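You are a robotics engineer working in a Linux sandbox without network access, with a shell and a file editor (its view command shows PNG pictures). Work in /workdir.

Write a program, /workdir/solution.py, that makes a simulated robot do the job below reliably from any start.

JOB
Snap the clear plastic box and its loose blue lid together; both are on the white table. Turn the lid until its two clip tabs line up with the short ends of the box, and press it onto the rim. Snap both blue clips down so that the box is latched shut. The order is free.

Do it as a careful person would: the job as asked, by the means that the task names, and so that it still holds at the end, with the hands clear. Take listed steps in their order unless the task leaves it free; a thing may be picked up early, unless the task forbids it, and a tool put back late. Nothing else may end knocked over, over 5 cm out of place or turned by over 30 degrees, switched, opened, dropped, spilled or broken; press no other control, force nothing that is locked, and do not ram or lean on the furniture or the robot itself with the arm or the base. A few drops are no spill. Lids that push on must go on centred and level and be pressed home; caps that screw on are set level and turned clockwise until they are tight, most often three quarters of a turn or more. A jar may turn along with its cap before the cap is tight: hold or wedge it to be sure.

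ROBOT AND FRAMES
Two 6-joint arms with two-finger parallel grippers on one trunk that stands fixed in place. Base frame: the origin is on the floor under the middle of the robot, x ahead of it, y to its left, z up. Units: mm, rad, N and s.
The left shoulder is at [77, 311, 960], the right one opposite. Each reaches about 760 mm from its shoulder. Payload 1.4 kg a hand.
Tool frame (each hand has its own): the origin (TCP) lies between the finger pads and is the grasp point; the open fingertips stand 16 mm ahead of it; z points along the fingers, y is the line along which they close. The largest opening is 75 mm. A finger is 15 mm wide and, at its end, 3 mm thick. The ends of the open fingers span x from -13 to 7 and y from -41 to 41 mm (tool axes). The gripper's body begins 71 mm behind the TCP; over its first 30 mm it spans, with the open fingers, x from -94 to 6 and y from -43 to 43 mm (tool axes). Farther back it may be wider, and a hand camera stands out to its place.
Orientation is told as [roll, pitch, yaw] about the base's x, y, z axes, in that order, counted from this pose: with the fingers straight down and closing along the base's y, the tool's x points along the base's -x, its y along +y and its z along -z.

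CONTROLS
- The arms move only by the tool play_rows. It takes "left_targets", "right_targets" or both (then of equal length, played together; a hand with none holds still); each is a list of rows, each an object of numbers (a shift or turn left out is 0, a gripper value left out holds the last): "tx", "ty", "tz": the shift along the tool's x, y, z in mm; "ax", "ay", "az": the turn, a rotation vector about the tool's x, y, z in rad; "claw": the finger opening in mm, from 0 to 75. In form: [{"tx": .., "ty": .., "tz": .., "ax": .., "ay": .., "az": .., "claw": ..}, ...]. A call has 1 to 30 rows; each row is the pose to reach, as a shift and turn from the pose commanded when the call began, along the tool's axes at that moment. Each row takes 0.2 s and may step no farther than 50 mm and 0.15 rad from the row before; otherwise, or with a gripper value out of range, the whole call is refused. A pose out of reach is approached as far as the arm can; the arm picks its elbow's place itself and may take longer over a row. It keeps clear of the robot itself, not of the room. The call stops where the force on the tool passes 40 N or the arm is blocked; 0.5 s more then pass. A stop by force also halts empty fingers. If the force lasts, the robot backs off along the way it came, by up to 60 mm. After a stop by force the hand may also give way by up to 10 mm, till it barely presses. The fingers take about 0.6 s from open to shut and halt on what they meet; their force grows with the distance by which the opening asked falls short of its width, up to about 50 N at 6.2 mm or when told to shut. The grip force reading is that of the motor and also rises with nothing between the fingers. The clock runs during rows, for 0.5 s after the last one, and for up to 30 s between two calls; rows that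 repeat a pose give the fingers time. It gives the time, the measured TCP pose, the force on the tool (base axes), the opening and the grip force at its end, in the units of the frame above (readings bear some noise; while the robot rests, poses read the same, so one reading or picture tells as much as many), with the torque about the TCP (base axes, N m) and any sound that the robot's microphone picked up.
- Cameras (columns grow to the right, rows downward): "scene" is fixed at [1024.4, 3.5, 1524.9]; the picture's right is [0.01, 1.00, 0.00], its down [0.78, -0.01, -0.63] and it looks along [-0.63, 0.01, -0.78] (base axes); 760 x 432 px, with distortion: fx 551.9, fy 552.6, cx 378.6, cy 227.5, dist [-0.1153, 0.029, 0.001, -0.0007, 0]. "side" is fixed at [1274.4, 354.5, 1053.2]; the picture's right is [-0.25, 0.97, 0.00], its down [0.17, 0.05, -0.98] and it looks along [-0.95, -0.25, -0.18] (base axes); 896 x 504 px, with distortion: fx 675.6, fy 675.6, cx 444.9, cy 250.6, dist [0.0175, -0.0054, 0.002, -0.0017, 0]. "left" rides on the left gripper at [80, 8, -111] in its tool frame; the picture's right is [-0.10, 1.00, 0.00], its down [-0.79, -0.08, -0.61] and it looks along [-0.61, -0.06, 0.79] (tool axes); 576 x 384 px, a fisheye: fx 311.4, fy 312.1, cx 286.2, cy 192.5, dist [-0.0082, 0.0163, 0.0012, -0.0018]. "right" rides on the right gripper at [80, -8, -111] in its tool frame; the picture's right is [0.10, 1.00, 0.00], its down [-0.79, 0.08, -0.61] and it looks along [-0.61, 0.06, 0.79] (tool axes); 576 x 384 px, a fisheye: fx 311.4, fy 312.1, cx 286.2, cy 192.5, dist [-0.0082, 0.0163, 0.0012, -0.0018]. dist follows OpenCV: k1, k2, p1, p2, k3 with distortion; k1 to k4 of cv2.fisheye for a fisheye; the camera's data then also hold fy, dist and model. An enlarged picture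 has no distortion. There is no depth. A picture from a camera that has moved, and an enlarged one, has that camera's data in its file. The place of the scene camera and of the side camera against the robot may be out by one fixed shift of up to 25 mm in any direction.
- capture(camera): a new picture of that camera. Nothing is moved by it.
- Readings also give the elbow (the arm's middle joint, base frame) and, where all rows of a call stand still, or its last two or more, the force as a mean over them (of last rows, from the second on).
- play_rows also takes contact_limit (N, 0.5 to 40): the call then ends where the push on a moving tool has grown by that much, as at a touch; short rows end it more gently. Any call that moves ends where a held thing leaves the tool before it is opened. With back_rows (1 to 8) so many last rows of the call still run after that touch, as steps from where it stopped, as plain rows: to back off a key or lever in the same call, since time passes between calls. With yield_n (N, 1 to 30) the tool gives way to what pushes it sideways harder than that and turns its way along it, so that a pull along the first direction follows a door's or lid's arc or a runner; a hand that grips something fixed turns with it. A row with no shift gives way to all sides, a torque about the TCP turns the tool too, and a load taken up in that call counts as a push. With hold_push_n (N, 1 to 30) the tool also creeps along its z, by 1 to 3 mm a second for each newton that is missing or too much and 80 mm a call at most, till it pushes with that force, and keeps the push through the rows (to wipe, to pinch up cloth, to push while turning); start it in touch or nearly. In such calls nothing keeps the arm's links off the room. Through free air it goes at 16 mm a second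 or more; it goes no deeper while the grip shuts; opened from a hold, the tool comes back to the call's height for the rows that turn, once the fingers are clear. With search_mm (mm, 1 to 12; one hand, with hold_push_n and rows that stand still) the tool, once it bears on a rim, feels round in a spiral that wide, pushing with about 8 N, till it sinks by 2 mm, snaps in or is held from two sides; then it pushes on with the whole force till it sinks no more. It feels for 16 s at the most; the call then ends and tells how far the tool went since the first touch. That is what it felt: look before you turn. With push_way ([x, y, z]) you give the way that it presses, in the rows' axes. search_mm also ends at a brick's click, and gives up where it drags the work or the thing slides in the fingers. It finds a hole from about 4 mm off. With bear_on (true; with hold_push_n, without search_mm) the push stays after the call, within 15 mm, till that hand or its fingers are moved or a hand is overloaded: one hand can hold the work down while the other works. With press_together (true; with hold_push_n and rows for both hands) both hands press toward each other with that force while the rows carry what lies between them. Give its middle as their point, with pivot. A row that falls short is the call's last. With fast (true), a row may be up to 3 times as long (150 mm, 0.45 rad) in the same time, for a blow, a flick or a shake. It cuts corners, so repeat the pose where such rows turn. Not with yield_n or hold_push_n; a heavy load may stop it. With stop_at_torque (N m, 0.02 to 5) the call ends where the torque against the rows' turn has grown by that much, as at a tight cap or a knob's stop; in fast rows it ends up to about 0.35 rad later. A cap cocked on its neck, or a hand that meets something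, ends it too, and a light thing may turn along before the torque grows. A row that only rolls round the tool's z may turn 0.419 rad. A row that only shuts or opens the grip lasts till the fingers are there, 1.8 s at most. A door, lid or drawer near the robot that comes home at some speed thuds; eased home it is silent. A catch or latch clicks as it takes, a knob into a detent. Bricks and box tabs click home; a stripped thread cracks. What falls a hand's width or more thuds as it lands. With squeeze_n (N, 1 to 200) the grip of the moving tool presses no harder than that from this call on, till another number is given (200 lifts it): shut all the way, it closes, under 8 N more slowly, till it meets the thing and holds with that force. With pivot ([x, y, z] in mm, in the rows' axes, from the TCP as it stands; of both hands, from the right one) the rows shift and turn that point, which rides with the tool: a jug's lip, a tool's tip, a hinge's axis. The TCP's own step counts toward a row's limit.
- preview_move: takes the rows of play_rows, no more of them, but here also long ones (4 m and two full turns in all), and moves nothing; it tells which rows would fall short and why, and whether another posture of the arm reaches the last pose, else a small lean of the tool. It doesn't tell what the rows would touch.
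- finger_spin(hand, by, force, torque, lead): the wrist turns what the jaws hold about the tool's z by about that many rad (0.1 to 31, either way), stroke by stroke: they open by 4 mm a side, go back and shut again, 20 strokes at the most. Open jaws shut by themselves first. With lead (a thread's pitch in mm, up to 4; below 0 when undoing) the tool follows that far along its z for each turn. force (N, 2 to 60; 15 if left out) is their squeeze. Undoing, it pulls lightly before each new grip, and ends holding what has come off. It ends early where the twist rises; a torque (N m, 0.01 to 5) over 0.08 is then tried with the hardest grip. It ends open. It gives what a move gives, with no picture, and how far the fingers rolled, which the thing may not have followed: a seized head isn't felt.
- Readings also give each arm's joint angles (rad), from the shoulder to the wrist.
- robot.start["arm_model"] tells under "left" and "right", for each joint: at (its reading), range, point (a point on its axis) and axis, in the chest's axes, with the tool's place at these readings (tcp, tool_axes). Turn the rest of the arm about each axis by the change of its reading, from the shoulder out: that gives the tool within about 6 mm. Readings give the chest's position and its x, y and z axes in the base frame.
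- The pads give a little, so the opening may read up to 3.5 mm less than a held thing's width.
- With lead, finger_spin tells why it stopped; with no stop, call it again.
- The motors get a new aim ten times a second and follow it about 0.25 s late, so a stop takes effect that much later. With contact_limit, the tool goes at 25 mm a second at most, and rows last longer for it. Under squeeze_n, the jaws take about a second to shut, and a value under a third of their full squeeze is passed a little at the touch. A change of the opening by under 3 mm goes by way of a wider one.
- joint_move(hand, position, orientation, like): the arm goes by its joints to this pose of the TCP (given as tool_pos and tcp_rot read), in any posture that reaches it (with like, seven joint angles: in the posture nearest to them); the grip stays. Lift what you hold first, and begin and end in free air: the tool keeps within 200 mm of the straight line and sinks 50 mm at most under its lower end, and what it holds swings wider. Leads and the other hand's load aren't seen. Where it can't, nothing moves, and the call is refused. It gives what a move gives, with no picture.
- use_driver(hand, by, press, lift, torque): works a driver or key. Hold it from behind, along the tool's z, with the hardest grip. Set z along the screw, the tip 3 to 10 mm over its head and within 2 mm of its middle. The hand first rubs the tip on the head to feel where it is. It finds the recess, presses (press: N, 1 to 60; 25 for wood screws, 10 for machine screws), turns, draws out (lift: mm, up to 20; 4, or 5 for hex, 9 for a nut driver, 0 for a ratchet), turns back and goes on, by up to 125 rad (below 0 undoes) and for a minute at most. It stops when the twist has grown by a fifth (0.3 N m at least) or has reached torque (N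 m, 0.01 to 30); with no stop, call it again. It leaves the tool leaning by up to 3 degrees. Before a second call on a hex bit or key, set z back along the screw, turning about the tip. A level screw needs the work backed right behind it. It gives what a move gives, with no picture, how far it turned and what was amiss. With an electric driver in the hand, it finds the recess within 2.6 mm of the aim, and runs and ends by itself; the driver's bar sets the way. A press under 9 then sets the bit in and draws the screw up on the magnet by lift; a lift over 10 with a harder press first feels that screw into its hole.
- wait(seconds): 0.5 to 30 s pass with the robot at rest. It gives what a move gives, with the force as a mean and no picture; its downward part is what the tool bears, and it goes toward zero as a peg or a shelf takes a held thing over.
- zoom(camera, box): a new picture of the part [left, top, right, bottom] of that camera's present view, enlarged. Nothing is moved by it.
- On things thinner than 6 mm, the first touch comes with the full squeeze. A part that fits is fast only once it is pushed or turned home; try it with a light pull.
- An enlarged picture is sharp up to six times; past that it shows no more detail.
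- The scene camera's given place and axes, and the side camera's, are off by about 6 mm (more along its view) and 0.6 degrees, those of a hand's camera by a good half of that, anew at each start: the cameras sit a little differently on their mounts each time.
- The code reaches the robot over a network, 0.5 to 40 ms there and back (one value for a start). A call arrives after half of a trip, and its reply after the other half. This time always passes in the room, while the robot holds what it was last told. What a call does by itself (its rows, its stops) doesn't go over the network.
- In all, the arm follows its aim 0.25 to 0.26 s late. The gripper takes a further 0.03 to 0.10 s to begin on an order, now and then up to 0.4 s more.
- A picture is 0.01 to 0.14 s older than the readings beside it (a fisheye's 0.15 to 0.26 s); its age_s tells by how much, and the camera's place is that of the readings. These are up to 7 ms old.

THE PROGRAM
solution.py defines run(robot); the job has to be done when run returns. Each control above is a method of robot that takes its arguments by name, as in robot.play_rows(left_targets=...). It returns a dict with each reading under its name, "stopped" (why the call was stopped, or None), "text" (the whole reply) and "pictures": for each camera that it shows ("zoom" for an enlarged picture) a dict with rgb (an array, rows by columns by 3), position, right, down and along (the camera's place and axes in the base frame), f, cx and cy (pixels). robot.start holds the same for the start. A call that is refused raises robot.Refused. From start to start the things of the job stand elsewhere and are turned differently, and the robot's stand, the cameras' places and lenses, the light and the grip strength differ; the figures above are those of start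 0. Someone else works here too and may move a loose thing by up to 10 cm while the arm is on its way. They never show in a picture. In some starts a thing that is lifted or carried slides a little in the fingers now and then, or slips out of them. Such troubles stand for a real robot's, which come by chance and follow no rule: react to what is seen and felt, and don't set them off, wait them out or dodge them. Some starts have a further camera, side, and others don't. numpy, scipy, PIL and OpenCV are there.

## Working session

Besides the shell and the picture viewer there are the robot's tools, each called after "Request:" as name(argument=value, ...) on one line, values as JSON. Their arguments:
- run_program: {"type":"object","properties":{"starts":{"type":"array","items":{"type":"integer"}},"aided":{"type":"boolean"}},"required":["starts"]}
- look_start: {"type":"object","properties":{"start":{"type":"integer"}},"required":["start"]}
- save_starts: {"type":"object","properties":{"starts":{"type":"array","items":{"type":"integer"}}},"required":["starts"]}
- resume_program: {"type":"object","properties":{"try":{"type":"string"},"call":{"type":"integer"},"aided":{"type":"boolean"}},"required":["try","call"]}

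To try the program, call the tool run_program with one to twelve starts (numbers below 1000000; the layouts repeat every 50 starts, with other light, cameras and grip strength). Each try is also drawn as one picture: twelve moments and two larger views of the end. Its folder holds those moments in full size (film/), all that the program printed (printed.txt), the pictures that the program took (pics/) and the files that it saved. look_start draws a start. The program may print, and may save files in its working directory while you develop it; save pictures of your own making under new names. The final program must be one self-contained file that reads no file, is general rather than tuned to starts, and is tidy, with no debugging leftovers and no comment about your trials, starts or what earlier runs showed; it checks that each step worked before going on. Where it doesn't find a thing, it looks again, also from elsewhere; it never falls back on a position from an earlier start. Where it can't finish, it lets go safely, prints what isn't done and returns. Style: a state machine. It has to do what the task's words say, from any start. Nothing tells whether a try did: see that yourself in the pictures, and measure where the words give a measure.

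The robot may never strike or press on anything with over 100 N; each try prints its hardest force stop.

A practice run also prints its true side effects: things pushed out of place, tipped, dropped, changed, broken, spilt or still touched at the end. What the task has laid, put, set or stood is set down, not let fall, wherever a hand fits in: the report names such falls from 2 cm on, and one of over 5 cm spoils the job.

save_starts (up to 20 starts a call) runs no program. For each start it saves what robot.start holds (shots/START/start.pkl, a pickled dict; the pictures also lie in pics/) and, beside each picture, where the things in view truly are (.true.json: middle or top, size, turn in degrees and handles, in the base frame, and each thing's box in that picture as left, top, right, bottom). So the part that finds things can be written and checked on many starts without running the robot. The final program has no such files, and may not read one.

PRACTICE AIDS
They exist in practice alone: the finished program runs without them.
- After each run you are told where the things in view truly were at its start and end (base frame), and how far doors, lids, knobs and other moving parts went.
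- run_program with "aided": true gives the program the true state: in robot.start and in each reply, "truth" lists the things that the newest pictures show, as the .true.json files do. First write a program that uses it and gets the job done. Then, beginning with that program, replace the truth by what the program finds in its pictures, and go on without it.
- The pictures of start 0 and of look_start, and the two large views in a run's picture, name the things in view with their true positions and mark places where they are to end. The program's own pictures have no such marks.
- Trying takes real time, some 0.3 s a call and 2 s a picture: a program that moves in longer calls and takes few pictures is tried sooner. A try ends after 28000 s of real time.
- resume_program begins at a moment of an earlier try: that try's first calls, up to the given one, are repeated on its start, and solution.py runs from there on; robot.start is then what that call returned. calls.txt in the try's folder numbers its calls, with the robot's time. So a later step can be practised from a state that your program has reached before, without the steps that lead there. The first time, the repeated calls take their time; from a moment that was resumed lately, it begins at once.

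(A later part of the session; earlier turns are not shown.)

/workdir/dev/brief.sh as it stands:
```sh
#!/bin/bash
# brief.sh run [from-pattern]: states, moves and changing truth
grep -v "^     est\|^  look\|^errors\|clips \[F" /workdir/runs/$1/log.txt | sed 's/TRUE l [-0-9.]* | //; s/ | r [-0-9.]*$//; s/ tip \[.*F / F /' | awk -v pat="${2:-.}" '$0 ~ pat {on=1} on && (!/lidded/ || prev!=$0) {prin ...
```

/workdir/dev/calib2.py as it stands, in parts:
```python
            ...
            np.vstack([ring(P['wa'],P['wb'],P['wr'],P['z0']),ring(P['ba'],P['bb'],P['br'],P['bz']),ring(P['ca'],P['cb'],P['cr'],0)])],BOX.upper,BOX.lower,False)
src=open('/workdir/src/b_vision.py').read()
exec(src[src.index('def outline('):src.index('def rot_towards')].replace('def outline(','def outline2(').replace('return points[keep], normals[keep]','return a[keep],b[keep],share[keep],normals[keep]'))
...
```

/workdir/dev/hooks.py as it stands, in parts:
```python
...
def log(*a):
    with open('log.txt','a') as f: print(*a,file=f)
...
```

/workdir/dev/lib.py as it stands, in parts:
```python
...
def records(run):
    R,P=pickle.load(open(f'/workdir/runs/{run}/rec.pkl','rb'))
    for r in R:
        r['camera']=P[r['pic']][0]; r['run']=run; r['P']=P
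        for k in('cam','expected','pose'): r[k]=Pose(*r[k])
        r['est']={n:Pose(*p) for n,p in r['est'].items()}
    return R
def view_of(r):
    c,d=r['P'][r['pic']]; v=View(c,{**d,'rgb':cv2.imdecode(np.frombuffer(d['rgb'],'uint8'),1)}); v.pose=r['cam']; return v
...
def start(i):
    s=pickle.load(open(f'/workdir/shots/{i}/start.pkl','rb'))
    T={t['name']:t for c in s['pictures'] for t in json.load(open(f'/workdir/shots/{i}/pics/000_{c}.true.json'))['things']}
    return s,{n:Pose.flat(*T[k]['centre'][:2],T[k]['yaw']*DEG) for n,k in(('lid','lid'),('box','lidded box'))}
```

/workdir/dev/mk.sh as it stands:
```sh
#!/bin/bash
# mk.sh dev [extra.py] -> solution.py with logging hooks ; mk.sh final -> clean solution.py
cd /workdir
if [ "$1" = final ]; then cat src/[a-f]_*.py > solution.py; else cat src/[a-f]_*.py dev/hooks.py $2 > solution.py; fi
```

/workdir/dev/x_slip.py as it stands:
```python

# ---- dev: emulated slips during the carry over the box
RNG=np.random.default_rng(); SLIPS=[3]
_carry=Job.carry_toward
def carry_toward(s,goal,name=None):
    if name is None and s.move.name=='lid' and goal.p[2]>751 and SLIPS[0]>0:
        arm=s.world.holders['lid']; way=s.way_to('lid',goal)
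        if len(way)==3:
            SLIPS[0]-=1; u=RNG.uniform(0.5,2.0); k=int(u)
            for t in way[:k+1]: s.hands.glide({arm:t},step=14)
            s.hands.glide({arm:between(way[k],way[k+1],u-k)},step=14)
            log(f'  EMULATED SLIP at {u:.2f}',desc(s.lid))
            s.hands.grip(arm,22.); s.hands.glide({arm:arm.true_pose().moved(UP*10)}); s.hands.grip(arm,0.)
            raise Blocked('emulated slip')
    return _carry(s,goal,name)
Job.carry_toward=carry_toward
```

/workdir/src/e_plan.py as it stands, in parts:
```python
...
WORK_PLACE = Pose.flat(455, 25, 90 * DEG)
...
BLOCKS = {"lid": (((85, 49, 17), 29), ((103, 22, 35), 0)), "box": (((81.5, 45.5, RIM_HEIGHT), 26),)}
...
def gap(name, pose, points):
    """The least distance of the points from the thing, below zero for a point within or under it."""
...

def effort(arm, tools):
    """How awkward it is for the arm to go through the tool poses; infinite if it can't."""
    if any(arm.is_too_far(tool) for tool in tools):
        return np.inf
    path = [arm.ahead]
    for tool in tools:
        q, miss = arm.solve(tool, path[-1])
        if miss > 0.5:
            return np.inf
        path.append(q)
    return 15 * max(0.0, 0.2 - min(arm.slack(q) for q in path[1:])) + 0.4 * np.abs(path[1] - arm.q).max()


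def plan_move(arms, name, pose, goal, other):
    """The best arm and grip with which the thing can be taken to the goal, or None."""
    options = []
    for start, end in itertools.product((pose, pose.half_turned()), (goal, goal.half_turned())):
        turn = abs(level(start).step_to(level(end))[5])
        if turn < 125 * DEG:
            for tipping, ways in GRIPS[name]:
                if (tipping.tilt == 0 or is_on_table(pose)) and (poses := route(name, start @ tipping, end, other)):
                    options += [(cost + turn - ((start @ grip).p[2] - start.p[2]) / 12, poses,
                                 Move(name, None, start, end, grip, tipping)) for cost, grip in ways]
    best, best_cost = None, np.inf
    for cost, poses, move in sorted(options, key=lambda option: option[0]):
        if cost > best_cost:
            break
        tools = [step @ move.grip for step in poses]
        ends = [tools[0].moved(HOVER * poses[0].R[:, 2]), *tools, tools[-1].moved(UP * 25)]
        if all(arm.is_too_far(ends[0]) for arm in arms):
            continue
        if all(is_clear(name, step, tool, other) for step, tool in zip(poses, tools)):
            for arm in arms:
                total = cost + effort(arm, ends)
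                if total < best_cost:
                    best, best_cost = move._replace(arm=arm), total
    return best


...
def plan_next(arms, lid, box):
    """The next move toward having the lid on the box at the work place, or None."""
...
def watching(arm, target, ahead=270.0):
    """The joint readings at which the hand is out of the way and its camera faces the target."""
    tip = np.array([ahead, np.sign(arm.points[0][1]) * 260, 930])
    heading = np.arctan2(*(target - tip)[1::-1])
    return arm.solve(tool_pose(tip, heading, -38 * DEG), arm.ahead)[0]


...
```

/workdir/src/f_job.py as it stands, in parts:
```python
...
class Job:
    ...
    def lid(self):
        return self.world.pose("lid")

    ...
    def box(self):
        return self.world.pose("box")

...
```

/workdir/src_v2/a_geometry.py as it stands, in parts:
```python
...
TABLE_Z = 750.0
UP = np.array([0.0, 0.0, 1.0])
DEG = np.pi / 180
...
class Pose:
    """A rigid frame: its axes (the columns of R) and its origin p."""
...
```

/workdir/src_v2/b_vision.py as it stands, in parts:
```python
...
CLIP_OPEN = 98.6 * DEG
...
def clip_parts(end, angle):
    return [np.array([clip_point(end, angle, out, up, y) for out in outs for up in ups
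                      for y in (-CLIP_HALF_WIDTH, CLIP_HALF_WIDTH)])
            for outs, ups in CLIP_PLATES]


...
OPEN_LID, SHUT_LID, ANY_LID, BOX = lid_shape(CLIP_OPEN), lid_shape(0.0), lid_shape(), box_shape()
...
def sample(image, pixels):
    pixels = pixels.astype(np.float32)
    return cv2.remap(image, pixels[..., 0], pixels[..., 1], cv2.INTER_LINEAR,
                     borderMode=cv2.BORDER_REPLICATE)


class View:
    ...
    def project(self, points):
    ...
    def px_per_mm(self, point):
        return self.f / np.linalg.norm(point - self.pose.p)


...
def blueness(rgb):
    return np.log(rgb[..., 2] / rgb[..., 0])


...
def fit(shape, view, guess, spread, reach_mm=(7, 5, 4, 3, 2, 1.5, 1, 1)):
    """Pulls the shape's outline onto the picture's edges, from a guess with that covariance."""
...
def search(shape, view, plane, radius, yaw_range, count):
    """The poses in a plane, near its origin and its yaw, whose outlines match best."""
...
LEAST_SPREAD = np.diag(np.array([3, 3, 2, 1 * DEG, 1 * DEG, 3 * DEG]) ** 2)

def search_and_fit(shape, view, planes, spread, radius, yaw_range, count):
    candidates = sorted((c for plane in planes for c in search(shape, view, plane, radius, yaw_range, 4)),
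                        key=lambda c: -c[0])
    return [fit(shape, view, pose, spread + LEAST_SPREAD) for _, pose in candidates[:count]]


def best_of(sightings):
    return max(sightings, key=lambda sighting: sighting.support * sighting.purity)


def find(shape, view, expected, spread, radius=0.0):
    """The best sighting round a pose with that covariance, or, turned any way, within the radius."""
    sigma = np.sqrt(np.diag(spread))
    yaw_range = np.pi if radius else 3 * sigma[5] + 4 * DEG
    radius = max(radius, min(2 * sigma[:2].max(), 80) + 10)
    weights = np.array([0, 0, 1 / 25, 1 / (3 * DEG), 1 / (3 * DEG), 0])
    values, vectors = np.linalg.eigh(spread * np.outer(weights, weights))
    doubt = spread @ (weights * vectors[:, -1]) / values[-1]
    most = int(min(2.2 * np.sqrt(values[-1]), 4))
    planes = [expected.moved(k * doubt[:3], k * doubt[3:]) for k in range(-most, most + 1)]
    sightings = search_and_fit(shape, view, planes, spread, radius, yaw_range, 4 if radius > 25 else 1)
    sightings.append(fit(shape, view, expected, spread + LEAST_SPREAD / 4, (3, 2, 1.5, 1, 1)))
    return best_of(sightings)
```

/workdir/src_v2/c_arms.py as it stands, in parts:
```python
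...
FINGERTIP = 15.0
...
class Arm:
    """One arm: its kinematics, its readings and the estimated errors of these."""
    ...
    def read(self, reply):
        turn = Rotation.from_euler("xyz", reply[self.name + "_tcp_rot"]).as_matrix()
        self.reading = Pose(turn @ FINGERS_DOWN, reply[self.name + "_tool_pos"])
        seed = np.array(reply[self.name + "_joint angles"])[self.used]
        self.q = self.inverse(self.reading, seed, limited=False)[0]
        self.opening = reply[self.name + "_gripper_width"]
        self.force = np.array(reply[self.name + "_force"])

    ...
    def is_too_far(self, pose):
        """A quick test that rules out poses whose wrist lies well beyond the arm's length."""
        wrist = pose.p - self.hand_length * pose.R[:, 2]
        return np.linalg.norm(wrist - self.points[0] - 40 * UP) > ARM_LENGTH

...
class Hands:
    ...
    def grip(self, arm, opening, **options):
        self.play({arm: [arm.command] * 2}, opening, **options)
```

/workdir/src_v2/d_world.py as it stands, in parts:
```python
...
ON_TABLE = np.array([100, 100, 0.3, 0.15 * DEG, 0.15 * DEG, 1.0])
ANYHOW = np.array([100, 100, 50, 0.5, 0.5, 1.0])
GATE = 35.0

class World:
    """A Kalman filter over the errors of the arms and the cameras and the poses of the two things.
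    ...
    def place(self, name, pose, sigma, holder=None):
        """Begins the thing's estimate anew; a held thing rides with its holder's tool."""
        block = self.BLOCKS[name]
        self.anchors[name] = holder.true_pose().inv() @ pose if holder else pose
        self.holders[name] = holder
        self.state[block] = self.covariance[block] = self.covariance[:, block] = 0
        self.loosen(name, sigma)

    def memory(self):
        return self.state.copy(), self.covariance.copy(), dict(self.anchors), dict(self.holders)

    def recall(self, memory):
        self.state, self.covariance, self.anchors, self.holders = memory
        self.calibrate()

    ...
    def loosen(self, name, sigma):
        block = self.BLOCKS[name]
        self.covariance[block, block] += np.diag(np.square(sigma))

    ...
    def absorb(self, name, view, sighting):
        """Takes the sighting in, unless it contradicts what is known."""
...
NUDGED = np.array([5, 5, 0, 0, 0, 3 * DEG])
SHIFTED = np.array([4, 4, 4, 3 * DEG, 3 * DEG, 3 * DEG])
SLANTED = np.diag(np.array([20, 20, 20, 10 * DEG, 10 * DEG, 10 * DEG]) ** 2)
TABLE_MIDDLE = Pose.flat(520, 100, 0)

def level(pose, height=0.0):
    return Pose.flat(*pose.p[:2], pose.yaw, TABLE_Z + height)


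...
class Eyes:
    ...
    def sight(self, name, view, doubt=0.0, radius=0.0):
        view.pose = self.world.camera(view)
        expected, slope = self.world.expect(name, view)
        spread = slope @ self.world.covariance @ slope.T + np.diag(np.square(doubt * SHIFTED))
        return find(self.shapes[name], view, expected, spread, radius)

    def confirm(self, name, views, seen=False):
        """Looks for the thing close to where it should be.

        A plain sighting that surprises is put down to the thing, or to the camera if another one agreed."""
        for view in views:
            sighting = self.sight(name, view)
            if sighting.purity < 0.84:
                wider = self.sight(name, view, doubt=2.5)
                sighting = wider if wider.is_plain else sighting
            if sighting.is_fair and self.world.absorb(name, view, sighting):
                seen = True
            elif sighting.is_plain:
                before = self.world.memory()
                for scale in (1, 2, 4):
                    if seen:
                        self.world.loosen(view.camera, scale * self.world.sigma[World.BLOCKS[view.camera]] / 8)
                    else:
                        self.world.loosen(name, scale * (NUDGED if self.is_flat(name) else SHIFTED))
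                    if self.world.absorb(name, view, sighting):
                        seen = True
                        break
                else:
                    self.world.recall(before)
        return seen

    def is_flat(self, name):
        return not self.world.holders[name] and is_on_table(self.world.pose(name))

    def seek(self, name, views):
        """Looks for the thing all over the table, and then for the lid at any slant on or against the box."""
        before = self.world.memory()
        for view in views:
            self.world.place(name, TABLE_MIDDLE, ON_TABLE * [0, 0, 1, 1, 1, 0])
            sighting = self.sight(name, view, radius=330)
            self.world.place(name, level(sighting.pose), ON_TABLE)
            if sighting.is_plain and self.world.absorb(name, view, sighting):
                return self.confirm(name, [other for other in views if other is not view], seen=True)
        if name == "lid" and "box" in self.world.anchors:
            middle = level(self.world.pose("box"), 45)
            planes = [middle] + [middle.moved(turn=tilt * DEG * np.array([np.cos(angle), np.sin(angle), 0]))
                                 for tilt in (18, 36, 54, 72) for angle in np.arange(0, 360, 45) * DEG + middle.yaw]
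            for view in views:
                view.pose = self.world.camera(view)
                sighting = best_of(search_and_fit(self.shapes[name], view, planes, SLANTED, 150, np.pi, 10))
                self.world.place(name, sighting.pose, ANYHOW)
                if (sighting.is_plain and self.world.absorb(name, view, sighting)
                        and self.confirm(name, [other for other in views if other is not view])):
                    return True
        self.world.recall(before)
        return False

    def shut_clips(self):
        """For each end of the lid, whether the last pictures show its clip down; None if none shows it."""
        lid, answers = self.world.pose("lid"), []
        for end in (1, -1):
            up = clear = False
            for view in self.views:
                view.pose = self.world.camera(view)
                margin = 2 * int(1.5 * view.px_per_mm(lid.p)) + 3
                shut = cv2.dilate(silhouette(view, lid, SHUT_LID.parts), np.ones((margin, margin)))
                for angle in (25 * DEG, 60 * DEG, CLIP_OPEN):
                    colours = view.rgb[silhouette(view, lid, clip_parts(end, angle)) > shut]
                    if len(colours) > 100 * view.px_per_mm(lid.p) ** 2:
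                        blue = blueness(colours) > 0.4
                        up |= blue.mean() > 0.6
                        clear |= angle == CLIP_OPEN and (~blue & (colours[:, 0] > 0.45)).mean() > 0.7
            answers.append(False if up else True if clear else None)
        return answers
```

View /tmp/a.png

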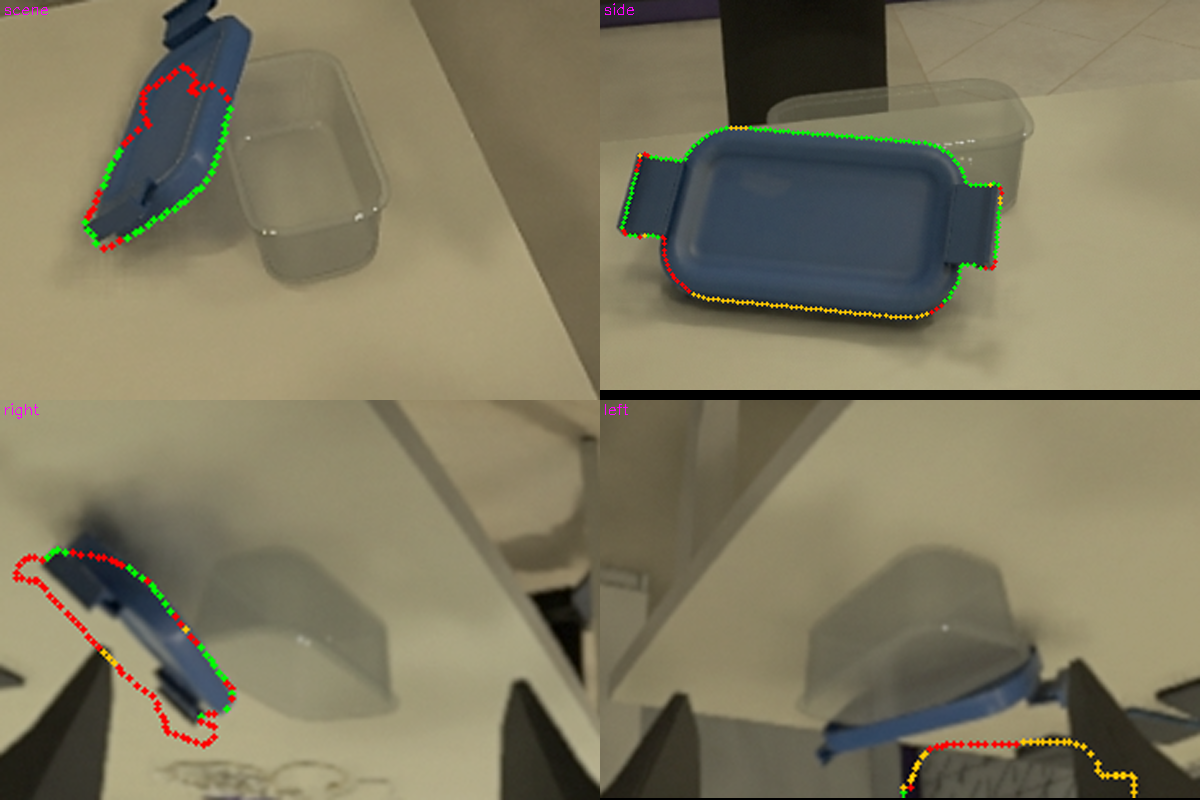

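```bash
cd /workdir && python3 - <<'EOF'
p='src/b_vision.py'; s=open(p).read()
old=s[s.index('def search_and_fit'):s.index('def find(')]
s=s.replace(old,'')
old=s[s.index("    sightings = search_and_fit("):]
new='''    candidates = sorted((c for plane in planes for c in search(shape, view, plane, radius, yaw_range, 4)),
                        key=lambda c: -c[0])
    sightings = [fit(shape, view, pose, spread + LEAST_SPREAD) for _, pose in candidates[:4 if radius > 25 else 1]]
    sightings.append(fit(shape, view, expected, spread + LEAST_SPREAD / 4, (3, 2, 1.5, 1, 1)))
    return max(sightings, key=lambda sighting: sighting.support * sighting.purity)


def distances_from_blue(view, point):
    """How many mm each pixel lies from anything blue, and little where a hand or the picture's edge may hide it."""
    others = (blueness(view.rgb) < 0.33).astype(np.uint8)
    distances = cv2.distanceTransform(others, cv2.DIST_L2, 3) / view.px_per_mm(point)
    most = np.where(view.rgb[..., 0] < 0.3, 4, 25)
    most[[0, -1]] = most[:, [0, -1]] = 4
    return np.minimum(distances, most).astype(np.float32)


def cover_blue(views, middle, radius, count=4000):
    """The lid's pose, at any slant, in which it covers blue in all the views, and by how many mm it misses that.

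    A swarm of poses is narrowed down on the best ones."""
    random = np.random.default_rng(0)
    points = np.vstack([OPEN_LID.lower[::2], OPEN_LID.upper[1::2], OPEN_LID.upper[::6] / 2]
                       + [clip_parts(end, CLIP_OPEN)[2][2:6] for end in (1, -1)])
    maps = [distances_from_blue(view, middle) for view in views]
    places = middle + random.uniform(-1, 1, (count, 3)) * [radius, radius, 40]
    turns = Rotation.from_rotvec(random.normal(size=(count, 3)) * [0.5, 0.5, 0]) * Rotation.from_rotvec(
        random.uniform(0, np.pi, (count, 1)) * UP)
    for size in np.geomspace(1, 0.02, 26):
        axes = turns.as_matrix()
        placed = points @ axes.swapaxes(1, 2) + places[:, None]
        misses = np.mean([sample(map_, view.project(placed)).mean(1) for view, map_ in zip(views, maps)], axis=0)
        misses += 0.1 * np.abs(np.minimum(placed[..., 2].min(1) - TABLE_Z, 0)) + 10 * (axes[:, 2, 2] < 0)
        order = np.argsort(misses)
        best, miss = Pose(axes[order[0]], places[order[0]]), misses[order[0]]
        parents, steps = np.repeat(order[:count // 8], 8), size * random.normal(size=(count, 6))
        steps[::8] = 0
        places, turns = places[parents] + 25 * steps[:, :3], Rotation.from_rotvec(0.4 * steps[:, 3:]) * turns[parents]
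    return best, miss
'''
s=s.replace(old,new)
open(p,'w').write(s)
EOF
cat > dev/t_slant.py <<'EOF'
exec(open('/workdir/dev/lib.py').read())
ims=[];lab=[]
for run in sys.argv[1:]:
    A=[r for r in records(run) if r['radius']>0 and r['shape']!='box']; done=set()
    for now in sorted({r['now'] for r in A}):
        R=[r for r in A if r['now']==now]; t=R[0]['truth'].get('lid')
        if len(R)<3 or (t and (tuple(t['centre']) in done or t['tilt']<2)) or (not t and None in done): continue
        done.add(tuple(t['centre']) if t else None)
        for drop in (None,'side'):
            V=[view_of(r) for r in R if r['camera']!=drop]; t0=time.time()
            p,m=cover_blue(V,level(TABLE_MIDDLE,45).p,250)
            print(run,now[1],drop,f'{time.time()-t0:.1f}s miss {m:.2f}',p@(UP*8),f'y{p.yaw/DEG%180:.0f} t{p.tilt/DEG:.0f}','TRUE',t and (t['centre'],t['yaw']%180,t['tilt']))
EOF
python3 dev/t_slant.py 028_start12 029_start3 029_start12 029_start0 029_start15
```

```text
028_start12 104 None 4.5s miss 1.74 [528.71 -32.04 787.45] y63 t36 TRUE ([527.0, -28.0, 788.0], 63.0, 40)
028_start12 104 side 3.3s miss 2.01 [529.79 -32.32 787.9 ] y63 t34 TRUE ([527.0, -28.0, 788.0], 63.0, 40)
029_start3 116 None 4.3s miss 1.83 [522.08 -36.58 787.63] y68 t37 TRUE ([521.0, -39.0, 788.0], 68.0, 40)
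029_start3 116 side 2.9s miss 2.26 [522.79 -37.53 787.72] y68 t36 TRUE ([521.0, -39.0, 788.0], 68.0, 40)
029_start12 108 None 4.1s miss 0.83 [431.43  22.96 814.55] y94 t13 TRUE ([430.0, 26.0, 816.0], 94.0, 12)
029_start12 108 side 3.0s miss 0.97 [432.32  22.08 813.58] y93 t13 TRUE ([430.0, 26.0, 816.0], 94.0, 12)
029_start12 137 None 3.9s miss 3.17 [ 851.38 -246.09  882.03] y101 t9 TRUE None
029_start12 137 side 2.9s miss 2.83 [ 837.94 -326.26  879.08] y6 t11 TRUE None
029_start0 122 None 3.2s miss 0.77 [441.19  21.78 816.77] y88 t12 TRUE ([444.0, 23.0, 817.0], 90.0, 12)
029_start0 122 side 2.7s miss 0.90 [441.01  21.84 816.05] y89 t11 TRUE ([444.0, 23.0, 817.0], 90.0, 12)
029_start0 150 None 3.7s miss 3.27 [988.04 -84.51 864.4 ] y49 t9 TRUE None
029_start0 150 side 3.0s miss 2.64 [969.97  80.17 865.5 ] y60 t7 TRUE None
029_start15 136 None 4.8s miss 1.20 [478.6   -2.22 813.08] y87 t13 TRUE ([479.0, -4.0, 815.0], 87.0, 12)
029_start15 136 side 2.6s miss 1.03 [478.47  -1.67 811.46] y86 t14 TRUE ([479.0, -4.0, 815.0], 87.0, 12)
029_start15 179 None 3.0s miss 1.31 [466.54  11.96 815.66] y89 t9 TRUE ([466.0, 11.0, 817.0], 88.0, 9)
029_start15 179 side 2.4s miss 1.12 [465.46  12.04 813.54] y87 t11 TRUE ([466.0, 11.0, 817.0], 88.0, 9)
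029_start15 225 None 3.4s miss 1.23 [463.9   15.51 814.75] y90 t10 TRUE ([462.0, 16.0, 817.0], 89.0, 9)
029_start15 225 side 2.5s miss 1.16 [463.32  15.76 813.56] y89 t11 TRUE ([462.0, 16.0, 817.0], 89.0, 9)
```

```bash
cd /workdir && python3 - <<'EOF'
p='src/b_vision.py'; s=open(p).read()
old=s[s.index('def cover_blue'):]
new='''def cover_blue(views, middle, extent, count=4000):
    """The lid's pose, at any slant and within that extent of the middle, in which it covers blue in all the views.

    A swarm of poses is narrowed down on the best ones."""
    random = np.random.default_rng(0)
    points = np.vstack([OPEN_LID.lower[::2], OPEN_LID.upper[1::2], OPEN_LID.upper[::6] / 2]
                       + [clip_parts(end, CLIP_OPEN)[2][2:6] for end in (1, -1)])
    maps = [distances_from_blue(view, middle) for view in views]
    places = middle + random.uniform(-1, 1, (count, 3)) * extent
    turns = Rotation.from_rotvec(random.uniform(0, np.pi, (count, 1)) * UP)
    for size in np.geomspace(1.2, 0.02, 28):
        steps = size * random.normal(size=(count, 6))
        steps[::8] = 0
        places = middle + np.clip(places + 25 * steps[:, :3] - middle, -extent, extent)
        turns = Rotation.from_rotvec(0.4 * steps[:, 3:]) * turns
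        axes = turns.as_matrix()
        placed = points @ axes.swapaxes(1, 2) + places[:, None]
        misses = np.mean([sample(map_, view.project(placed)).mean(1) for view, map_ in zip(views, maps)], axis=0)
        misses += 0.1 * np.maximum(TABLE_Z - placed[..., 2].min(1), 0) + 10 * (axes[:, 2, 2] < 0)
        parents = np.repeat(np.argsort(misses)[:count // 8], 8)
        places, turns = places[parents], turns[parents]
    return Pose(turns[0].as_matrix(), places[0])
'''
s=s.replace(old,new)
open(p,'w').write(s)

p='src/d_world.py'; s=open(p).read()
s=s.replace("SLANTED = np.diag(np.array([20, 20, 20, 10 * DEG, 10 * DEG, 10 * DEG]) ** 2)\n","")
s=s.replace("ANYHOW = np.array([100, 100, 50, 0.5, 0.5, 1.0])\n","")
old=s[s.index('    def confirm('):s.index('    def is_flat(')]
new='''    def confirm(self, name, views, agreed=0):
        """Looks for the thing close to where it should be, and counts the views that agree.

        A plain sighting that surprises is put down to the thing, or to the camera if another one agreed."""
        for view in views:
            sighting = self.sight(name, view)
            if sighting.purity < 0.84:
                wider = self.sight(name, view, doubt=2.5)
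                sighting = wider if wider.is_plain else sighting
            if sighting.is_fair and self.world.absorb(name, view, sighting):
                agreed += 1
            elif sighting.is_plain:
                before = self.world.memory()
                for scale in (1, 2, 4):
                    if agreed:
                        self.world.loosen(view.camera, scale * self.world.sigma[World.BLOCKS[view.camera]] / 8)
                    else:
                        self.world.loosen(name, scale * (NUDGED if self.is_flat(name) else SHIFTED))
                    if self.world.absorb(name, view, sighting):
                        agreed += 1
                        break
                else:
                    self.world.recall(before)
        return agreed

'''
s=s.replace(old,new)
old=s[s.index('    def seek('):s.index('    def shut_clips(')]
new='''    def seek(self, name, views):
        """Looks for the thing all over the table, and then for the lid at any slant on or against the box."""
        before = self.world.memory()
        for view in views:
            self.world.place(name, TABLE_MIDDLE, ON_TABLE * [0, 0, 1, 1, 1, 0])
            sighting = self.sight(name, view, radius=330)
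            self.world.place(name, level(sighting.pose), ON_TABLE)
            if sighting.is_plain and self.world.absorb(name, view, sighting):
                return self.confirm(name, [other for other in views if other is not view], agreed=1)
        if name == "lid":
            self.world.place(name, cover_blue(views, TABLE_MIDDLE.p + 35 * UP, np.array([230, 300, 40])), 1.3 * SHIFTED)
            if self.confirm(name, views) > 1:
                return True
        self.world.recall(before)
        return False

'''
s=s.replace(old,new)
open(p,'w').write(s)

p='src/e_plan.py'; s=open(p).read()
s=s.replace('''def effort(arm, tools):''','''def would_tip(name, pose, tool, other):
    """Whether the fingers would come down on a part of the lid that overhangs the box on which it rides."""
    rides = name == "lid" and other is not None and (pose @ OPEN_LID.lower)[:, 2].min() > TABLE_Z + 15
    return rides and gap("box", other, (tool @ [UP * FINGERTIP]) * [1, 1, 0]) > 1.5


def effort(arm, tools):''')
s=s.replace('''        if all(arm.is_too_far(ends[0]) for arm in arms):
''','''        if all(arm.is_too_far(ends[0]) for arm in arms) or would_tip(name, pose, tools[0], other):
''')
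open(p,'w').write(s)
EOF
sed -i 's/p,m=cover_blue(V,level(TABLE_MIDDLE,45).p,250)/p=cover_blue(V,TABLE_MIDDLE.p+35*UP,np.array([230,300,40])); m=0/' dev/t_slant.py
python3 dev/t_slant.py 028_start12 029_start3 029_start12 029_start0 | cut -c1-130
cat > /tmp/t.py <<'EOF'
exec(open('/workdir/dev/lib.py').read())
def show(p): return f'({p.p[0]:.0f},{p.p[1]:.0f},{p.yaw/DEG:.0f})'
for i in (12,3,11):
  s,T=start(i); arms=[Arm(n,s) for n in('left','right')]
  for a in arms: a.q=watching(a,WORK_PLACE.p)
  for run,now in (('028_start12',114),('029_start12',116),('029_start0',130),('029_start15',144)):
    r=[r for r in records(run) if r['now'][1]>=now][0]; lid,box=r['est']['lid'],r['est']['box']
    t=time.time(); m=plan_next(arms,lid,box)
    print(run,show(lid),f't{lid.tilt/DEG:.0f}',show(box),f'{time.time()-t:.1f}s',m and (m.name,m.arm.name,show(m.goal),m.goal.p[2],m.start@m.grip@(UP*15),(m.start@m.grip).R[:,2]))
EOF
python3 /tmp/t.py
```

```text
028_start12 104 None 6.9s miss 0.00 [529.1  -31.76 787.43] y63 t36 TRUE ([527.0, -28.0, 788.0], 63.0, 40)
028_start12 104 side 4.9s miss 0.00 [529.97 -32.38 787.78] y63 t33 TRUE ([527.0, -28.0, 788.0], 63.0, 40)
029_start3 116 None 7.2s miss 0.00 [521.86 -36.71 787.57] y68 t37 TRUE ([521.0, -39.0, 788.0], 68.0, 40)
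029_start3 116 side 5.0s miss 0.00 [522.66 -37.23 787.9 ] y67 t36 TRUE ([521.0, -39.0, 788.0], 68.0, 40)
029_start12 108 None 6.8s miss 0.00 [431.26  23.61 814.53] y94 t14 TRUE ([430.0, 26.0, 816.0], 94.0, 12)
029_start12 108 side 5.2s miss 0.00 [432.27  22.41 813.73] y94 t13 TRUE ([430.0, 26.0, 816.0], 94.0, 12)
029_start12 137 None 6.5s miss 0.00 [ 752.18 -204.61  825.94] y50 t82 TRUE None
029_start12 137 side 5.1s miss 0.00 [ 755.8  -164.85  829.77] y68 t53 TRUE None
029_start0 122 None 6.6s miss 0.00 [441.05  21.83 816.48] y89 t13 TRUE ([444.0, 23.0, 817.0], 90.0, 12)
029_start0 122 side 4.8s miss 0.00 [440.78  21.71 816.04] y89 t11 TRUE ([444.0, 23.0, 817.0], 90.0, 12)
029_start0 150 None 7.1s miss 0.00 [309.65 365.13 818.98] y7 t46 TRUE None
029_start0 150 side 5.2s miss 0.00 [301.59 376.81 829.75] y159 t49 TRUE None
028_start12 (525,-28,-118) t40 (453,31,-90) 4.2s ('box', 'left', '(453,151,-90)', np.float64(750.0), array([411.93,  31.03, 791.99]), array([ 0.12, -0.  , -0.99]))
029_start12 (434,24,-86) t12 (452,28,-89) 3.1s ('lid', 'right', '(485,-135,0)', np.float64(750.0), array([473.28,  26.32, 828.94]), array([ 0.16,  0.47, -0.87]))
029_start0 (443,22,-91) t12 (455,28,-91) 3.3s ('lid', 'right', '(485,-135,0)', np.float64(750.0), array([482.58,  20.2 , 829.05]), array([ 0.18,  0.48, -0.86]))
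029_start15 (478,-1,-93) t12 (454,24,-91) 1.2s ('lid', 'right', '(454,24,-91)', np.float64(800.5), array([438.  ,  -0.77, 826.64]), array([-0.15,  0.52, -0.84]))
028_start12 (525,-28,-118) t40 (453,31,-90) 4.4s ('box', 'left', '(453,151,-90)', np.float64(750.0), array([411.93,  31.03, 791.99]), array([ 0.12, -0.  , -0.99]))
029_start12 (434,24,-86) t12 (452,28,-89) 2.7s ('lid', 'right', '(485,-135,0)', np.float64(750.0), array([473.28,  26.32, 828.94]), array([ 0.16,  0.47, -0.87]))
029_start0 (443,22,-91) t12 (455,28,-91) 2.6s ('lid', 'right', '(485,-135,0)', np.float64(750.0), array([482.58,  20.2 , 829.05]), array([ 0.18,  0.48, -0.86]))
029_start15 (478,-1,-93) t12 (454,24,-91) 0.9s ('lid', 'right', '(454,24,-91)', np.float64(800.5), array([438.  ,  -0.77, 826.64]), array([-0.15,  0.52, -0.84]))
028_start12 (525,-28,-118) t40 (453,31,-90) 4.0s ('box', 'left', '(453,151,-90)', np.float64(750.0), array([411.93,  31.03, 791.99]), array([ 0.12, -0.  , -0.99]))
029_start12 (434,24,-86) t12 (452,28,-89) 3.0s ('lid', 'right', '(485,-135,0)', np.float64(750.0), array([473.28,  26.32, 828.94]), array([ 0.16,  0.47, -0.87]))
029_start0 (443,22,-91) t12 (455,28,-91) 2.6s ('lid', 'right', '(485,-135,0)', np.float64(750.0), array([482.58,  20.2 , 829.05]), array([ 0.18,  0.48, -0.86]))
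029_start15 (478,-1,-93) t12 (454,24,-91) 1.0s ('lid', 'right', '(454,24,-91)', np.float64(800.5), array([438.  ,  -0.77, 826.64]), array([-0.15,  0.52, -0.84]))
```

```bash
cd /workdir && dev/mk.sh dev dev/x_slip.py
```

```text
(no output)
```

Request:
run_program(starts=[12,0,3,17,18,19], aided=true)

```text
start 12: the program ran to its end; ended at 776 s after 322 calls; force stops 0; side effects: none; picture: runs/030_start12/film.png
truly, at the start (base frame, mm): lidded box middle [568.0, 170.0, 780.0], turned 156.0 degrees; right lid clip middle [570.0, -144.0, 775.0], turned to 98.6 degrees (shut 0.0, open 100.0); left lid clip middle [570.0, 44.0, 775.0], turned to 98.6 degrees (shut 0.0, open 100.0); lid middle [570.0, -50.0, 758.0], turned -90.0 degrees
truly, at the end (base frame, mm): lidded box middle [461.0, 32.0, 780.0], turned 91.0 degrees; right lid clip middle [463.0, -53.0, 804.0], turned to -0.0 degrees (shut 0.0, open 100.0); left lid clip middle [461.0, 117.0, 804.0], turned to -0.0 degrees (shut 0.0, open 100.0); lid middle [462.0, 32.0, 809.0], turned -89.0 degrees
truly, parts that move: right lid clip turns from 0 (shut) to 100 (open) degrees: 98.6 at the start, -0 to 98.6 on the way, -0 at the end; left lid clip turns from 0 (shut) to 100 (open) degrees: 98.6 at the start, -0 to 98.6 on the way, -0 at the end
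pick_lid was cut short: stopped in row 6 (right hand): the held thing left the tool; the commanded pose is now the measured one
pick_lid was cut short: emulated slip
pick_lid was cut short: emulated slip
Done: the lid is on the box and both clips are shut.
surv10 shif3 pick4 reco3 set_1 pres1 snap1

start 0: the program ran to its end; ended at 805 s after 345 calls; force stops 0; side effects: none; picture: runs/030_start0/film.png
truly, at the start (base frame, mm): lidded box middle [637.0, 162.0, 780.0], turned 178.0 degrees; right lid clip middle [570.0, -144.0, 775.0], turned to 98.6 degrees (shut 0.0, open 100.0); left lid clip middle [570.0, 43.0, 775.0], turned to 98.6 degrees (shut 0.0, open 100.0); lid middle [570.0, -50.0, 758.0], turned -90.0 degrees
truly, at the end (base frame, mm): lidded box middle [462.0, 33.0, 780.0], turned 88.0 degrees; right lid clip middle [460.0, -52.0, 804.0], turned to -0.0 degrees (shut 0.0, open 100.0); left lid clip middle [465.0, 118.0, 804.0], turned to -0.0 degrees (shut 0.0, open 100.0); lid middle [462.0, 33.0, 809.0], turned -92.0 degrees
truly, parts that move: right lid clip turns from 0 (shut) to 100 (open) degrees: 98.6 at the start, -0 to 98.6 on the way, -0 at the end; left lid clip turns from 0 (shut) to 100 (open) degrees: 98.6 at the start, -0 to 98.6 on the way, -0 at the end
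pick_lid was cut short: emulated slip
pick_lid was cut short: emulated slip
pick_lid was cut short: emulated slip
Done: the lid is on the box and both clips are shut.
surv10 shif3 pick4 reco3 set_1 pres1 snap1

start 3: the program ran to its end; ended at 892 s after 403 calls; force stops 0; side effects: none; picture: runs/030_start3/film.png
truly, at the start (base frame, mm): lidded box middle [419.0, 194.0, 780.0], turned 92.0 degrees; right lid clip middle [520.0, -144.0, 775.0], turned to 98.6 degrees (shut 0.0, open 100.0); left lid clip middle [520.0, 43.0, 775.0], turned to 98.6 degrees (shut 0.0, open 100.0); lid middle [520.0, -50.0, 758.0], turned -90.0 degrees
truly, at the end (base frame, mm): lidded box middle [448.0, 266.0, 780.0], turned 89.0 degrees; right lid clip middle [447.0, 181.0, 804.0], turned to -0.0 degrees (shut 0.0, open 100.0); left lid clip middle [450.0, 351.0, 804.0], turned to -0.0 degrees (shut 0.0, open 100.0); lid middle [449.0, 266.0, 809.0], turned -91.0 degrees
truly, parts that move: right lid clip turns from 0 (shut) to 100 (open) degrees: 98.6 at the start, -0 to 98.6 on the way, -0 at the end; left lid clip turns from 0 (shut) to 100 (open) degrees: 98.6 at the start, -0 to 98.6 on the way, -0 at the end
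pick_lid was cut short: emulated slip
pick_lid was cut short: emulated slip
pick_lid was cut short: emulated slip
Done: the lid is on the box and both clips are shut.
surv12 shif5 pick4 reco3 set_1 pres1 snap1

start 17: the program ran to its end; ended at 923 s after 435 calls; force stops 0; side effects: none; picture: runs/030_start17/film.png
truly, at the start (base frame, mm): lidded box middle [509.0, 237.0, 780.0], turned 137.0 degrees; right lid clip middle [520.0, -94.0, 775.0], turned to 98.6 degrees (shut 0.0, open 100.0); left lid clip middle [520.0, 93.0, 775.0], turned to 98.6 degrees (shut 0.0, open 100.0); lid middle [520.0, 0.0, 758.0], turned -90.0 degrees
truly, at the end (base frame, mm): lidded box middle [447.0, 35.0, 780.0], turned 87.0 degrees; right lid clip middle [443.0, -50.0, 804.0], turned to -0.0 degrees (shut 0.0, open 100.0); left lid clip middle [452.0, 120.0, 804.0], turned to -0.0 degrees (shut 0.0, open 100.0); lid middle [448.0, 35.0, 809.0], turned -93.0 degrees
truly, parts that move: right lid clip turns from 0 (shut) to 100 (open) degrees: 98.6 at the start, -0 to 98.6 on the way, -0 at the end; left lid clip turns from 0 (shut) to 100 (open) degrees: 98.6 at the start, -0 to 98.6 on the way, -0 at the end
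pick_lid was cut short: emulated slip
pick_lid was cut short: emulated slip
pick_lid was cut short: stopped in row 1 (right hand): the held thing left the tool; the commanded pose is now the measured one
pick_lid was cut short: stopped in row 5 (right hand): the held thing left the tool; the commanded pose is now the measured one
Done: the lid is on the box and both clips are shut.
surv13 shif5 pick5 reco4 set_2 pres1 snap1

start 18: the program ran to its end; ended at 955 s after 427 calls; force stops 0; side effects: none; picture: runs/030_start18/film.png
truly, at the start (base frame, mm): lidded box middle [609.0, 75.0, 780.0], turned -70.0 degrees; right lid clip middle [470.0, -194.0, 775.0], turned to 98.6 degrees (shut 0.0, open 100.0); left lid clip middle [470.0, -7.0, 775.0], turned to 98.6 degrees (shut 0.0, open 100.0); lid middle [470.0, -100.0, 758.0], turned -90.0 degrees; beige cable usb-a plug middle [654.0, 488.0, 754.0], turned 132.0 degrees
truly, at the end (base frame, mm): lidded box middle [458.0, 42.0, 780.0], turned -91.0 degrees; right lid clip middle [457.0, -43.0, 804.0], turned to -0.0 degrees (shut 0.0, open 100.0); left lid clip middle [460.0, 127.0, 804.0], turned to -0.0 degrees (shut 0.0, open 100.0); lid middle [458.0, 42.0, 809.0], turned -91.0 degrees
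truly, parts that move: right lid clip turns from 0 (shut) to 100 (open) degrees: 98.6 at the start, -0 to 98.6 on the way, -0 at the end; left lid clip turns from 0 (shut) to 100 (open) degrees: 98.6 at the start, -0 to 98.6 on the way, -0 at the end
pick_lid was cut short: emulated slip
pick_lid was cut short: emulated slip
pick_lid was cut short: emulated slip
Done: the lid is on the box and both clips are shut.
surv13 shif6 pick4 reco3 set_1 pres1 snap1

start 19: the program ran to its end; ended at 923 s after 415 calls; force stops 0; side effects: none; picture: runs/030_start19/film.png
truly, at the start (base frame, mm): lidded box middle [622.0, 132.0, 780.0], turned 71.0 degrees; right lid clip middle [520.0, -194.0, 775.0], turned to 98.6 degrees (shut 0.0, open 100.0); left lid clip middle [520.0, -7.0, 775.0], turned to 98.6 degrees (shut 0.0, open 100.0); lid middle [520.0, -100.0, 758.0], turned -90.0 degrees
truly, at the end (base frame, mm): lidded box middle [478.0, 33.0, 780.0], turned 91.0 degrees; right lid clip middle [481.0, -52.0, 804.0], turned to -0.0 degrees (shut 0.0, open 100.0); left lid clip middle [476.0, 118.0, 804.0], turned to -0.0 degrees (shut 0.0, open 100.0); lid middle [478.0, 33.0, 809.0], turned -89.0 degrees
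truly, parts that move: right lid clip turns from 0 (shut) to 100 (open) degrees: 98.6 at the start, -0 to 98.6 on the way, -0 at the end; left lid clip turns from 0 (shut) to 100 (open) degrees: 98.6 at the start, -0 to 98.6 on the way, -0 at the end
pick_lid was cut short: emulated slip
pick_lid was cut short: emulated slip
pick_lid was cut short: emulated slip
Done: the lid is on the box and both clips are shut.
surv13 shif6 pick4 reco3 set_1 pres1 snap1
```

```bash
cd /workdir; cat > dev/story.sh <<'EOF'
#!/bin/bash
# story.sh run: one line per move with the true state before it
awk '/TRUE/{t=$0; sub(/.*\| lid \[/,"lid [",t); sub(/ \| r.*/,"",t); gsub(/\.0/,"",t); sub(/ t0 \[750, 811\]/,"",t); sub(/lidded/,"box",t)}
/^  move/{m=$0; sub(/ y-?[0-9.]+ t[0-9.]+ tip.*z /," z",m); gsub(/ +/," ",m); printf "\n%s >>%s", t, m}
/grip .* 0.0 ->/{printf " w%s",$5} /EMULATED/{printf " EMU%s",$4} /left the tool/{printf " SLIP"} /heard/{h=$0; sub(/.*heard: /,"",h); sub(/.\]/,"",h); printf " (%s)",h} /stopped in/&&!/left the tool/{printf " STOP"} /out of reach/{printf " REACH"} /^(SET_LID|SEARCH|PRESS|SNAP|GIVE)/{printf " %s",tolower(substr($1,1,4))} END{print ""}' /workdir/runs/$1/log.txt | sed 's/tipping 0//'
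EOF
chmod +x dev/story.sh; for s in 12 0 3 17 18 19; do echo -n "=== $s"; dev/story.sh 030_start$s | tail -n +3 | cut -c1-190; done
```

```text
=== 12lid [570, -50] y-90 t0 [750, 767] | box [513, 162] y156 >> move box left -> [455. 25. 750.] z[ 2.1 0.4 -9.8]  w6.8
lid [570, -50] y-90 t0 [750, 767] | box [451, 30] y91 >> move lid right -> [453.1 28. 800.5] z[ 0. 4.4 -9. ]  w10.6 SLIP
lid [563, -56] y-79 t0 [750, 767] | box [451, 30] y91 >> move lid right -> [453. 28.3 800.5] z[-1.1 5.5 -8.3]  w10.5 EMU1.27 w0.2
lid [489, -7] y-86 t15 [783, 842] | box [451, 30] y91 >> move lid right -> [452.5 28.4 800.5] z[-2.3 6.3 -7.4]  w10.8 EMU1.65 w0.0
lid [446, 21] y-88 t9 [795, 841] | box [451, 34] y92 >> move lid right -> [ 485. -135. 750.] z[ 0.8 6.4 -7.6]  w0.0
lid [451, 23] y-88 t5 [799, 830] | box [451, 34] y92 >> move lid left -> [452.1 30.5 800.5] z[ -0. 0.8 -10. ]  w10.5 set_ (snap) pres snap (click, click)
=== 0lid [570, -50] y-90 t0 [750, 767] | box [457, 29] y88 >> move lid right -> [454.4 27. 800.5] z[-0. 5.6 -8.3]  w10.9 EMU1.81 w0.0
lid [452, 17] y-91 t9 [795, 841] | box [457, 29] y88 >> move lid right -> [ 485. -135. 750.] z[ 1.1 6.4 -7.6]  w0.3
lid [457, 18] y-91 t5 [799, 830] | box [458, 29] y89 >> move lid right -> [453.2 27.1 800.5] z[ 0.1 2.5 -9.7]  w10.8 EMU0.57 w0.0
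lid [458, 23] y-91 t5 [799, 830] | box [459, 32] y89 >> move lid right -> [454.3 30.7 800.5] z[ 0. 2.5 -9.7]  w10.9 EMU1.19 w0.0
lid [453, 26] y-91 t9 [796, 840] | box [458, 33] y88 >> move lid right -> [ 485. -135. 750.] z[ 1.1 6.3 -7.7]  w10.1
lid [480, -134] y-178 t0 [750, 767] | box [451, 33] y89 >> move lid right -> [446.2 31.5 800.5] z[ 3.1 0.1 -9.5]  w10.8 set_ (snap) pres snap (click) (click)
=== 3lid [569, -109] y-90 t0 [750, 767] | box [419, 194] y92 >> move box left -> [455. 25. 750.] z[ 1.2 0. -9.9] 
lid [569, -109] y-90 t0 [750, 767] | box [390, 263] y93 >> move box left -> [455. 25. 750.] z[ 1.2 0.1 -9.9]  w7.1
lid [569, -109] y-90 t0 [750, 767] | box [452, 23] y90 >> move lid right -> [452.8 26.8 800.5] z[ 0. 3.1 -9.5]  w10.4 EMU1.28 w0.0
lid [520, -41] y-107 t40 [750, 825] | box [452, 23] y90 >> move box left -> [453.3 146.4 750. ] z[ 1.2 -0. -9.9]  w6.9
lid [500, 59] y-124 t40 [750, 825] | box [445, 143] y90 >> move lid right -> [445.9 146.3 800.5] z[-1.3 7.6 -6.4]  w10.9 EMU0.78 w0.0
lid [510, 80] y-121 t40 [750, 825] | box [443, 147] y90 >> move box left -> [443.6 270.1 750. ] z[ 1.2 -0. -9.9]  w6.7
lid [491, 167] y-157 t40 [750, 825] | box [436, 267] y90 >> move lid left -> [437.1 271. 800.5] z[ 3.1 7. -6.4]  w10.7 EMU1.55 w0.0
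lid [437, 250] y-106 t0 [811, 827] | box [437, 268] y89 >> move lid left -> [437.5 271.5 800.5] z[ -0. -0.1 -10. ]  w10.6 set_ (snap) pres snap (click, click)
=== 17lid [568, -96] y-91 t0 [750, 767] | box [509, 237] y137 >> move box left -> [455. 25. 750.] z[ 0.8 0.9 -9.9]  w6.6
lid [568, -96] y-91 t0 [750, 767] | box [450, 33] y90 >> move lid right -> [452.2 27.9 800.5] z[ 0. 4.4 -9. ]  w10.6 EMU0.59 w0.0
lid [533, -66] y-101 t0 [750, 767] | box [450, 33] y90 >> move lid right -> [452.1 28. 800.5] z[ 0.8 4.3 -9. ]  w10.8 EMU1.05 w0.1
lid [512, -27] y-116 t40 [750, 825] | box [446, 39] y88 >> move box left -> [447.9 152.6 750. ] z[ 1.2 -0. -9.9]  w6.5
lid [527, -21] y-132 t0 [750, 767] | box [440, 161] y88 >> move lid right -> [ 575. -105. 750.] z[ 2.1 2.3 -9.5]  w10.7
lid [570, -97] y-90 t0 [750, 767] | box [440, 161] y88 >> move box left -> [455. 25. 750.] z[ 1.2 -0. -9.9]  w6.8
lid [570, -97] y-90 t0 [750, 767] | box [450, 34] y90 >> move lid right -> [451.8 26.7 800.5] z[ 0. 4.4 -9. ]  w11.0 SLIP
lid [517, -96] y-95 t0 [750, 767] | box [450, 34] y90 >> move lid right -> [451.9 26.8 800.5] z[ 0.1 1.7 -9.8]  w10.7 SLIP
lid [515, -98] y-95 t0 [750, 767] | box [449, 35] y89 >> move lid right -> [451.8 25.9 800.5] z[ 0.1 1.7 -9.8]  w10.9 set_ set_ (snap) pres snap (click) (click)
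=== 18lid [478, -133] y-180 t0 [750, 767] | box [609, 75] y-70 >> move lid right -> [ 537.3 -116.2 750. ] z[ 1.7 0. -9.8]  w10.8
lid [535, -119] y-126 t0 [750, 767] | box [609, 75] y-70 >> move box left -> [455. 25. 750.] z[ 2.5 -3.7 -8.9]  w7.1
lid [535, -119] y-126 t0 [750, 767] | box [448, 30] y-90 >> move lid right -> [450.3 30. 800.5] z[ 1.8 2.5 -9.5]  w10.6 EMU0.89 w0.0
lid [501, -54] y-137 t40 [750, 825] | box [448, 30] y-90 >> move lid right -> [449.6 29.2 800.5] z[ 0.5 7.7 -6.4]  w10.8 EMU1.96 w0.1
lid [426, 29] y-89 t12 [795, 838] | box [445, 35] y-91 >> move lid right -> [ 485. -135. 750.] z[ 1.8 4.7 -8.6]  w0.0
lid [422, 36] y-94 t13 [795, 834] | box [446, 35] y-91 >> move lid right -> [ 485. -135. 750.] z[ 2.3 4.3 -8.8]  w0.1
lid [418, 41] y-102 t13 [795, 833] | box [447, 35] y-90 >> move lid right -> [ 485. -135. 750.] z[ 2.8 3.9 -8.8]  w10.8
lid [477, -132] y-179 t0 [750, 767] | box [447, 35] y-90 >> move lid right -> [448.5 33.9 800.5] z[ 3.1 0. -9.5]  w10.5 EMU1.18 w0.0
lid [475, -70] y-143 t40 [750, 825] | box [447, 35] y-90 >> move lid right -> [448.8 34.1 800.5] z[-1.3 6.7 -7.3]  w10.8 set_ (snap) pres snap (click) (click)
=== 19lid [566, -111] y-90 t0 [750, 767] | box [622, 132] y71 >> move box left -> [455. 25. 750.] z[ 3.4 -1.2 -9.3] tipping 14 w7.9
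lid [566, -111] y-90 t0 [750, 767] | box [451, 26] y90 >> move lid right -> [455.1 30.8 800.5] z[ 0. 5.6 -8.3]  w10.5 EMU1.72 w0.0
lid [458, -2] y-92 t10 [793, 841] | box [451, 26] y90 >> move lid right -> [454.6 30.8 800.5] z[-1.1 4.1 -9. ]  w10.6 EMU1.79 w0.0
lid [434, 21] y-88 t12 [795, 838] | box [452, 28] y90 >> move lid right -> [ 485. -135. 750.] z[ 1.5 6. -7.9]  w0.2
lid [443, 25] y-87 t12 [797, 838] | box [456, 27] y91 >> move lid right -> [ 485. -135. 750.] z[ 1.4 5.9 -7.9]  w0.0
lid [442, 29] y-90 t14 [794, 838] | box [463, 29] y92 >> move lid right -> [ 485. -135. 750.] z[ 1.9 5.4 -8.2]  w0.0
lid [457, 35] y-90 t8 [798, 835] | box [463, 31] y92 >> move lid left -> [464.7 34.8 800.5] z[ 1.2 -0.5 -9.9]  w10.8 EMU1.75 w0.0
lid [448, 35] y-93 t11 [797, 837] | box [463, 31] y92 >> move lid right -> [ 485. -135. 750.] z[ 1.8 5.2 -8.3]  w0.1
lid [460, 39] y-94 t7 [798, 835] | box [466, 32] y92 >> move lid left -> [467.5 36.4 800.5] z[ 1.1 -0.6 -9.9]  w10.7 set_ (snap) pres snap (click, click)
```

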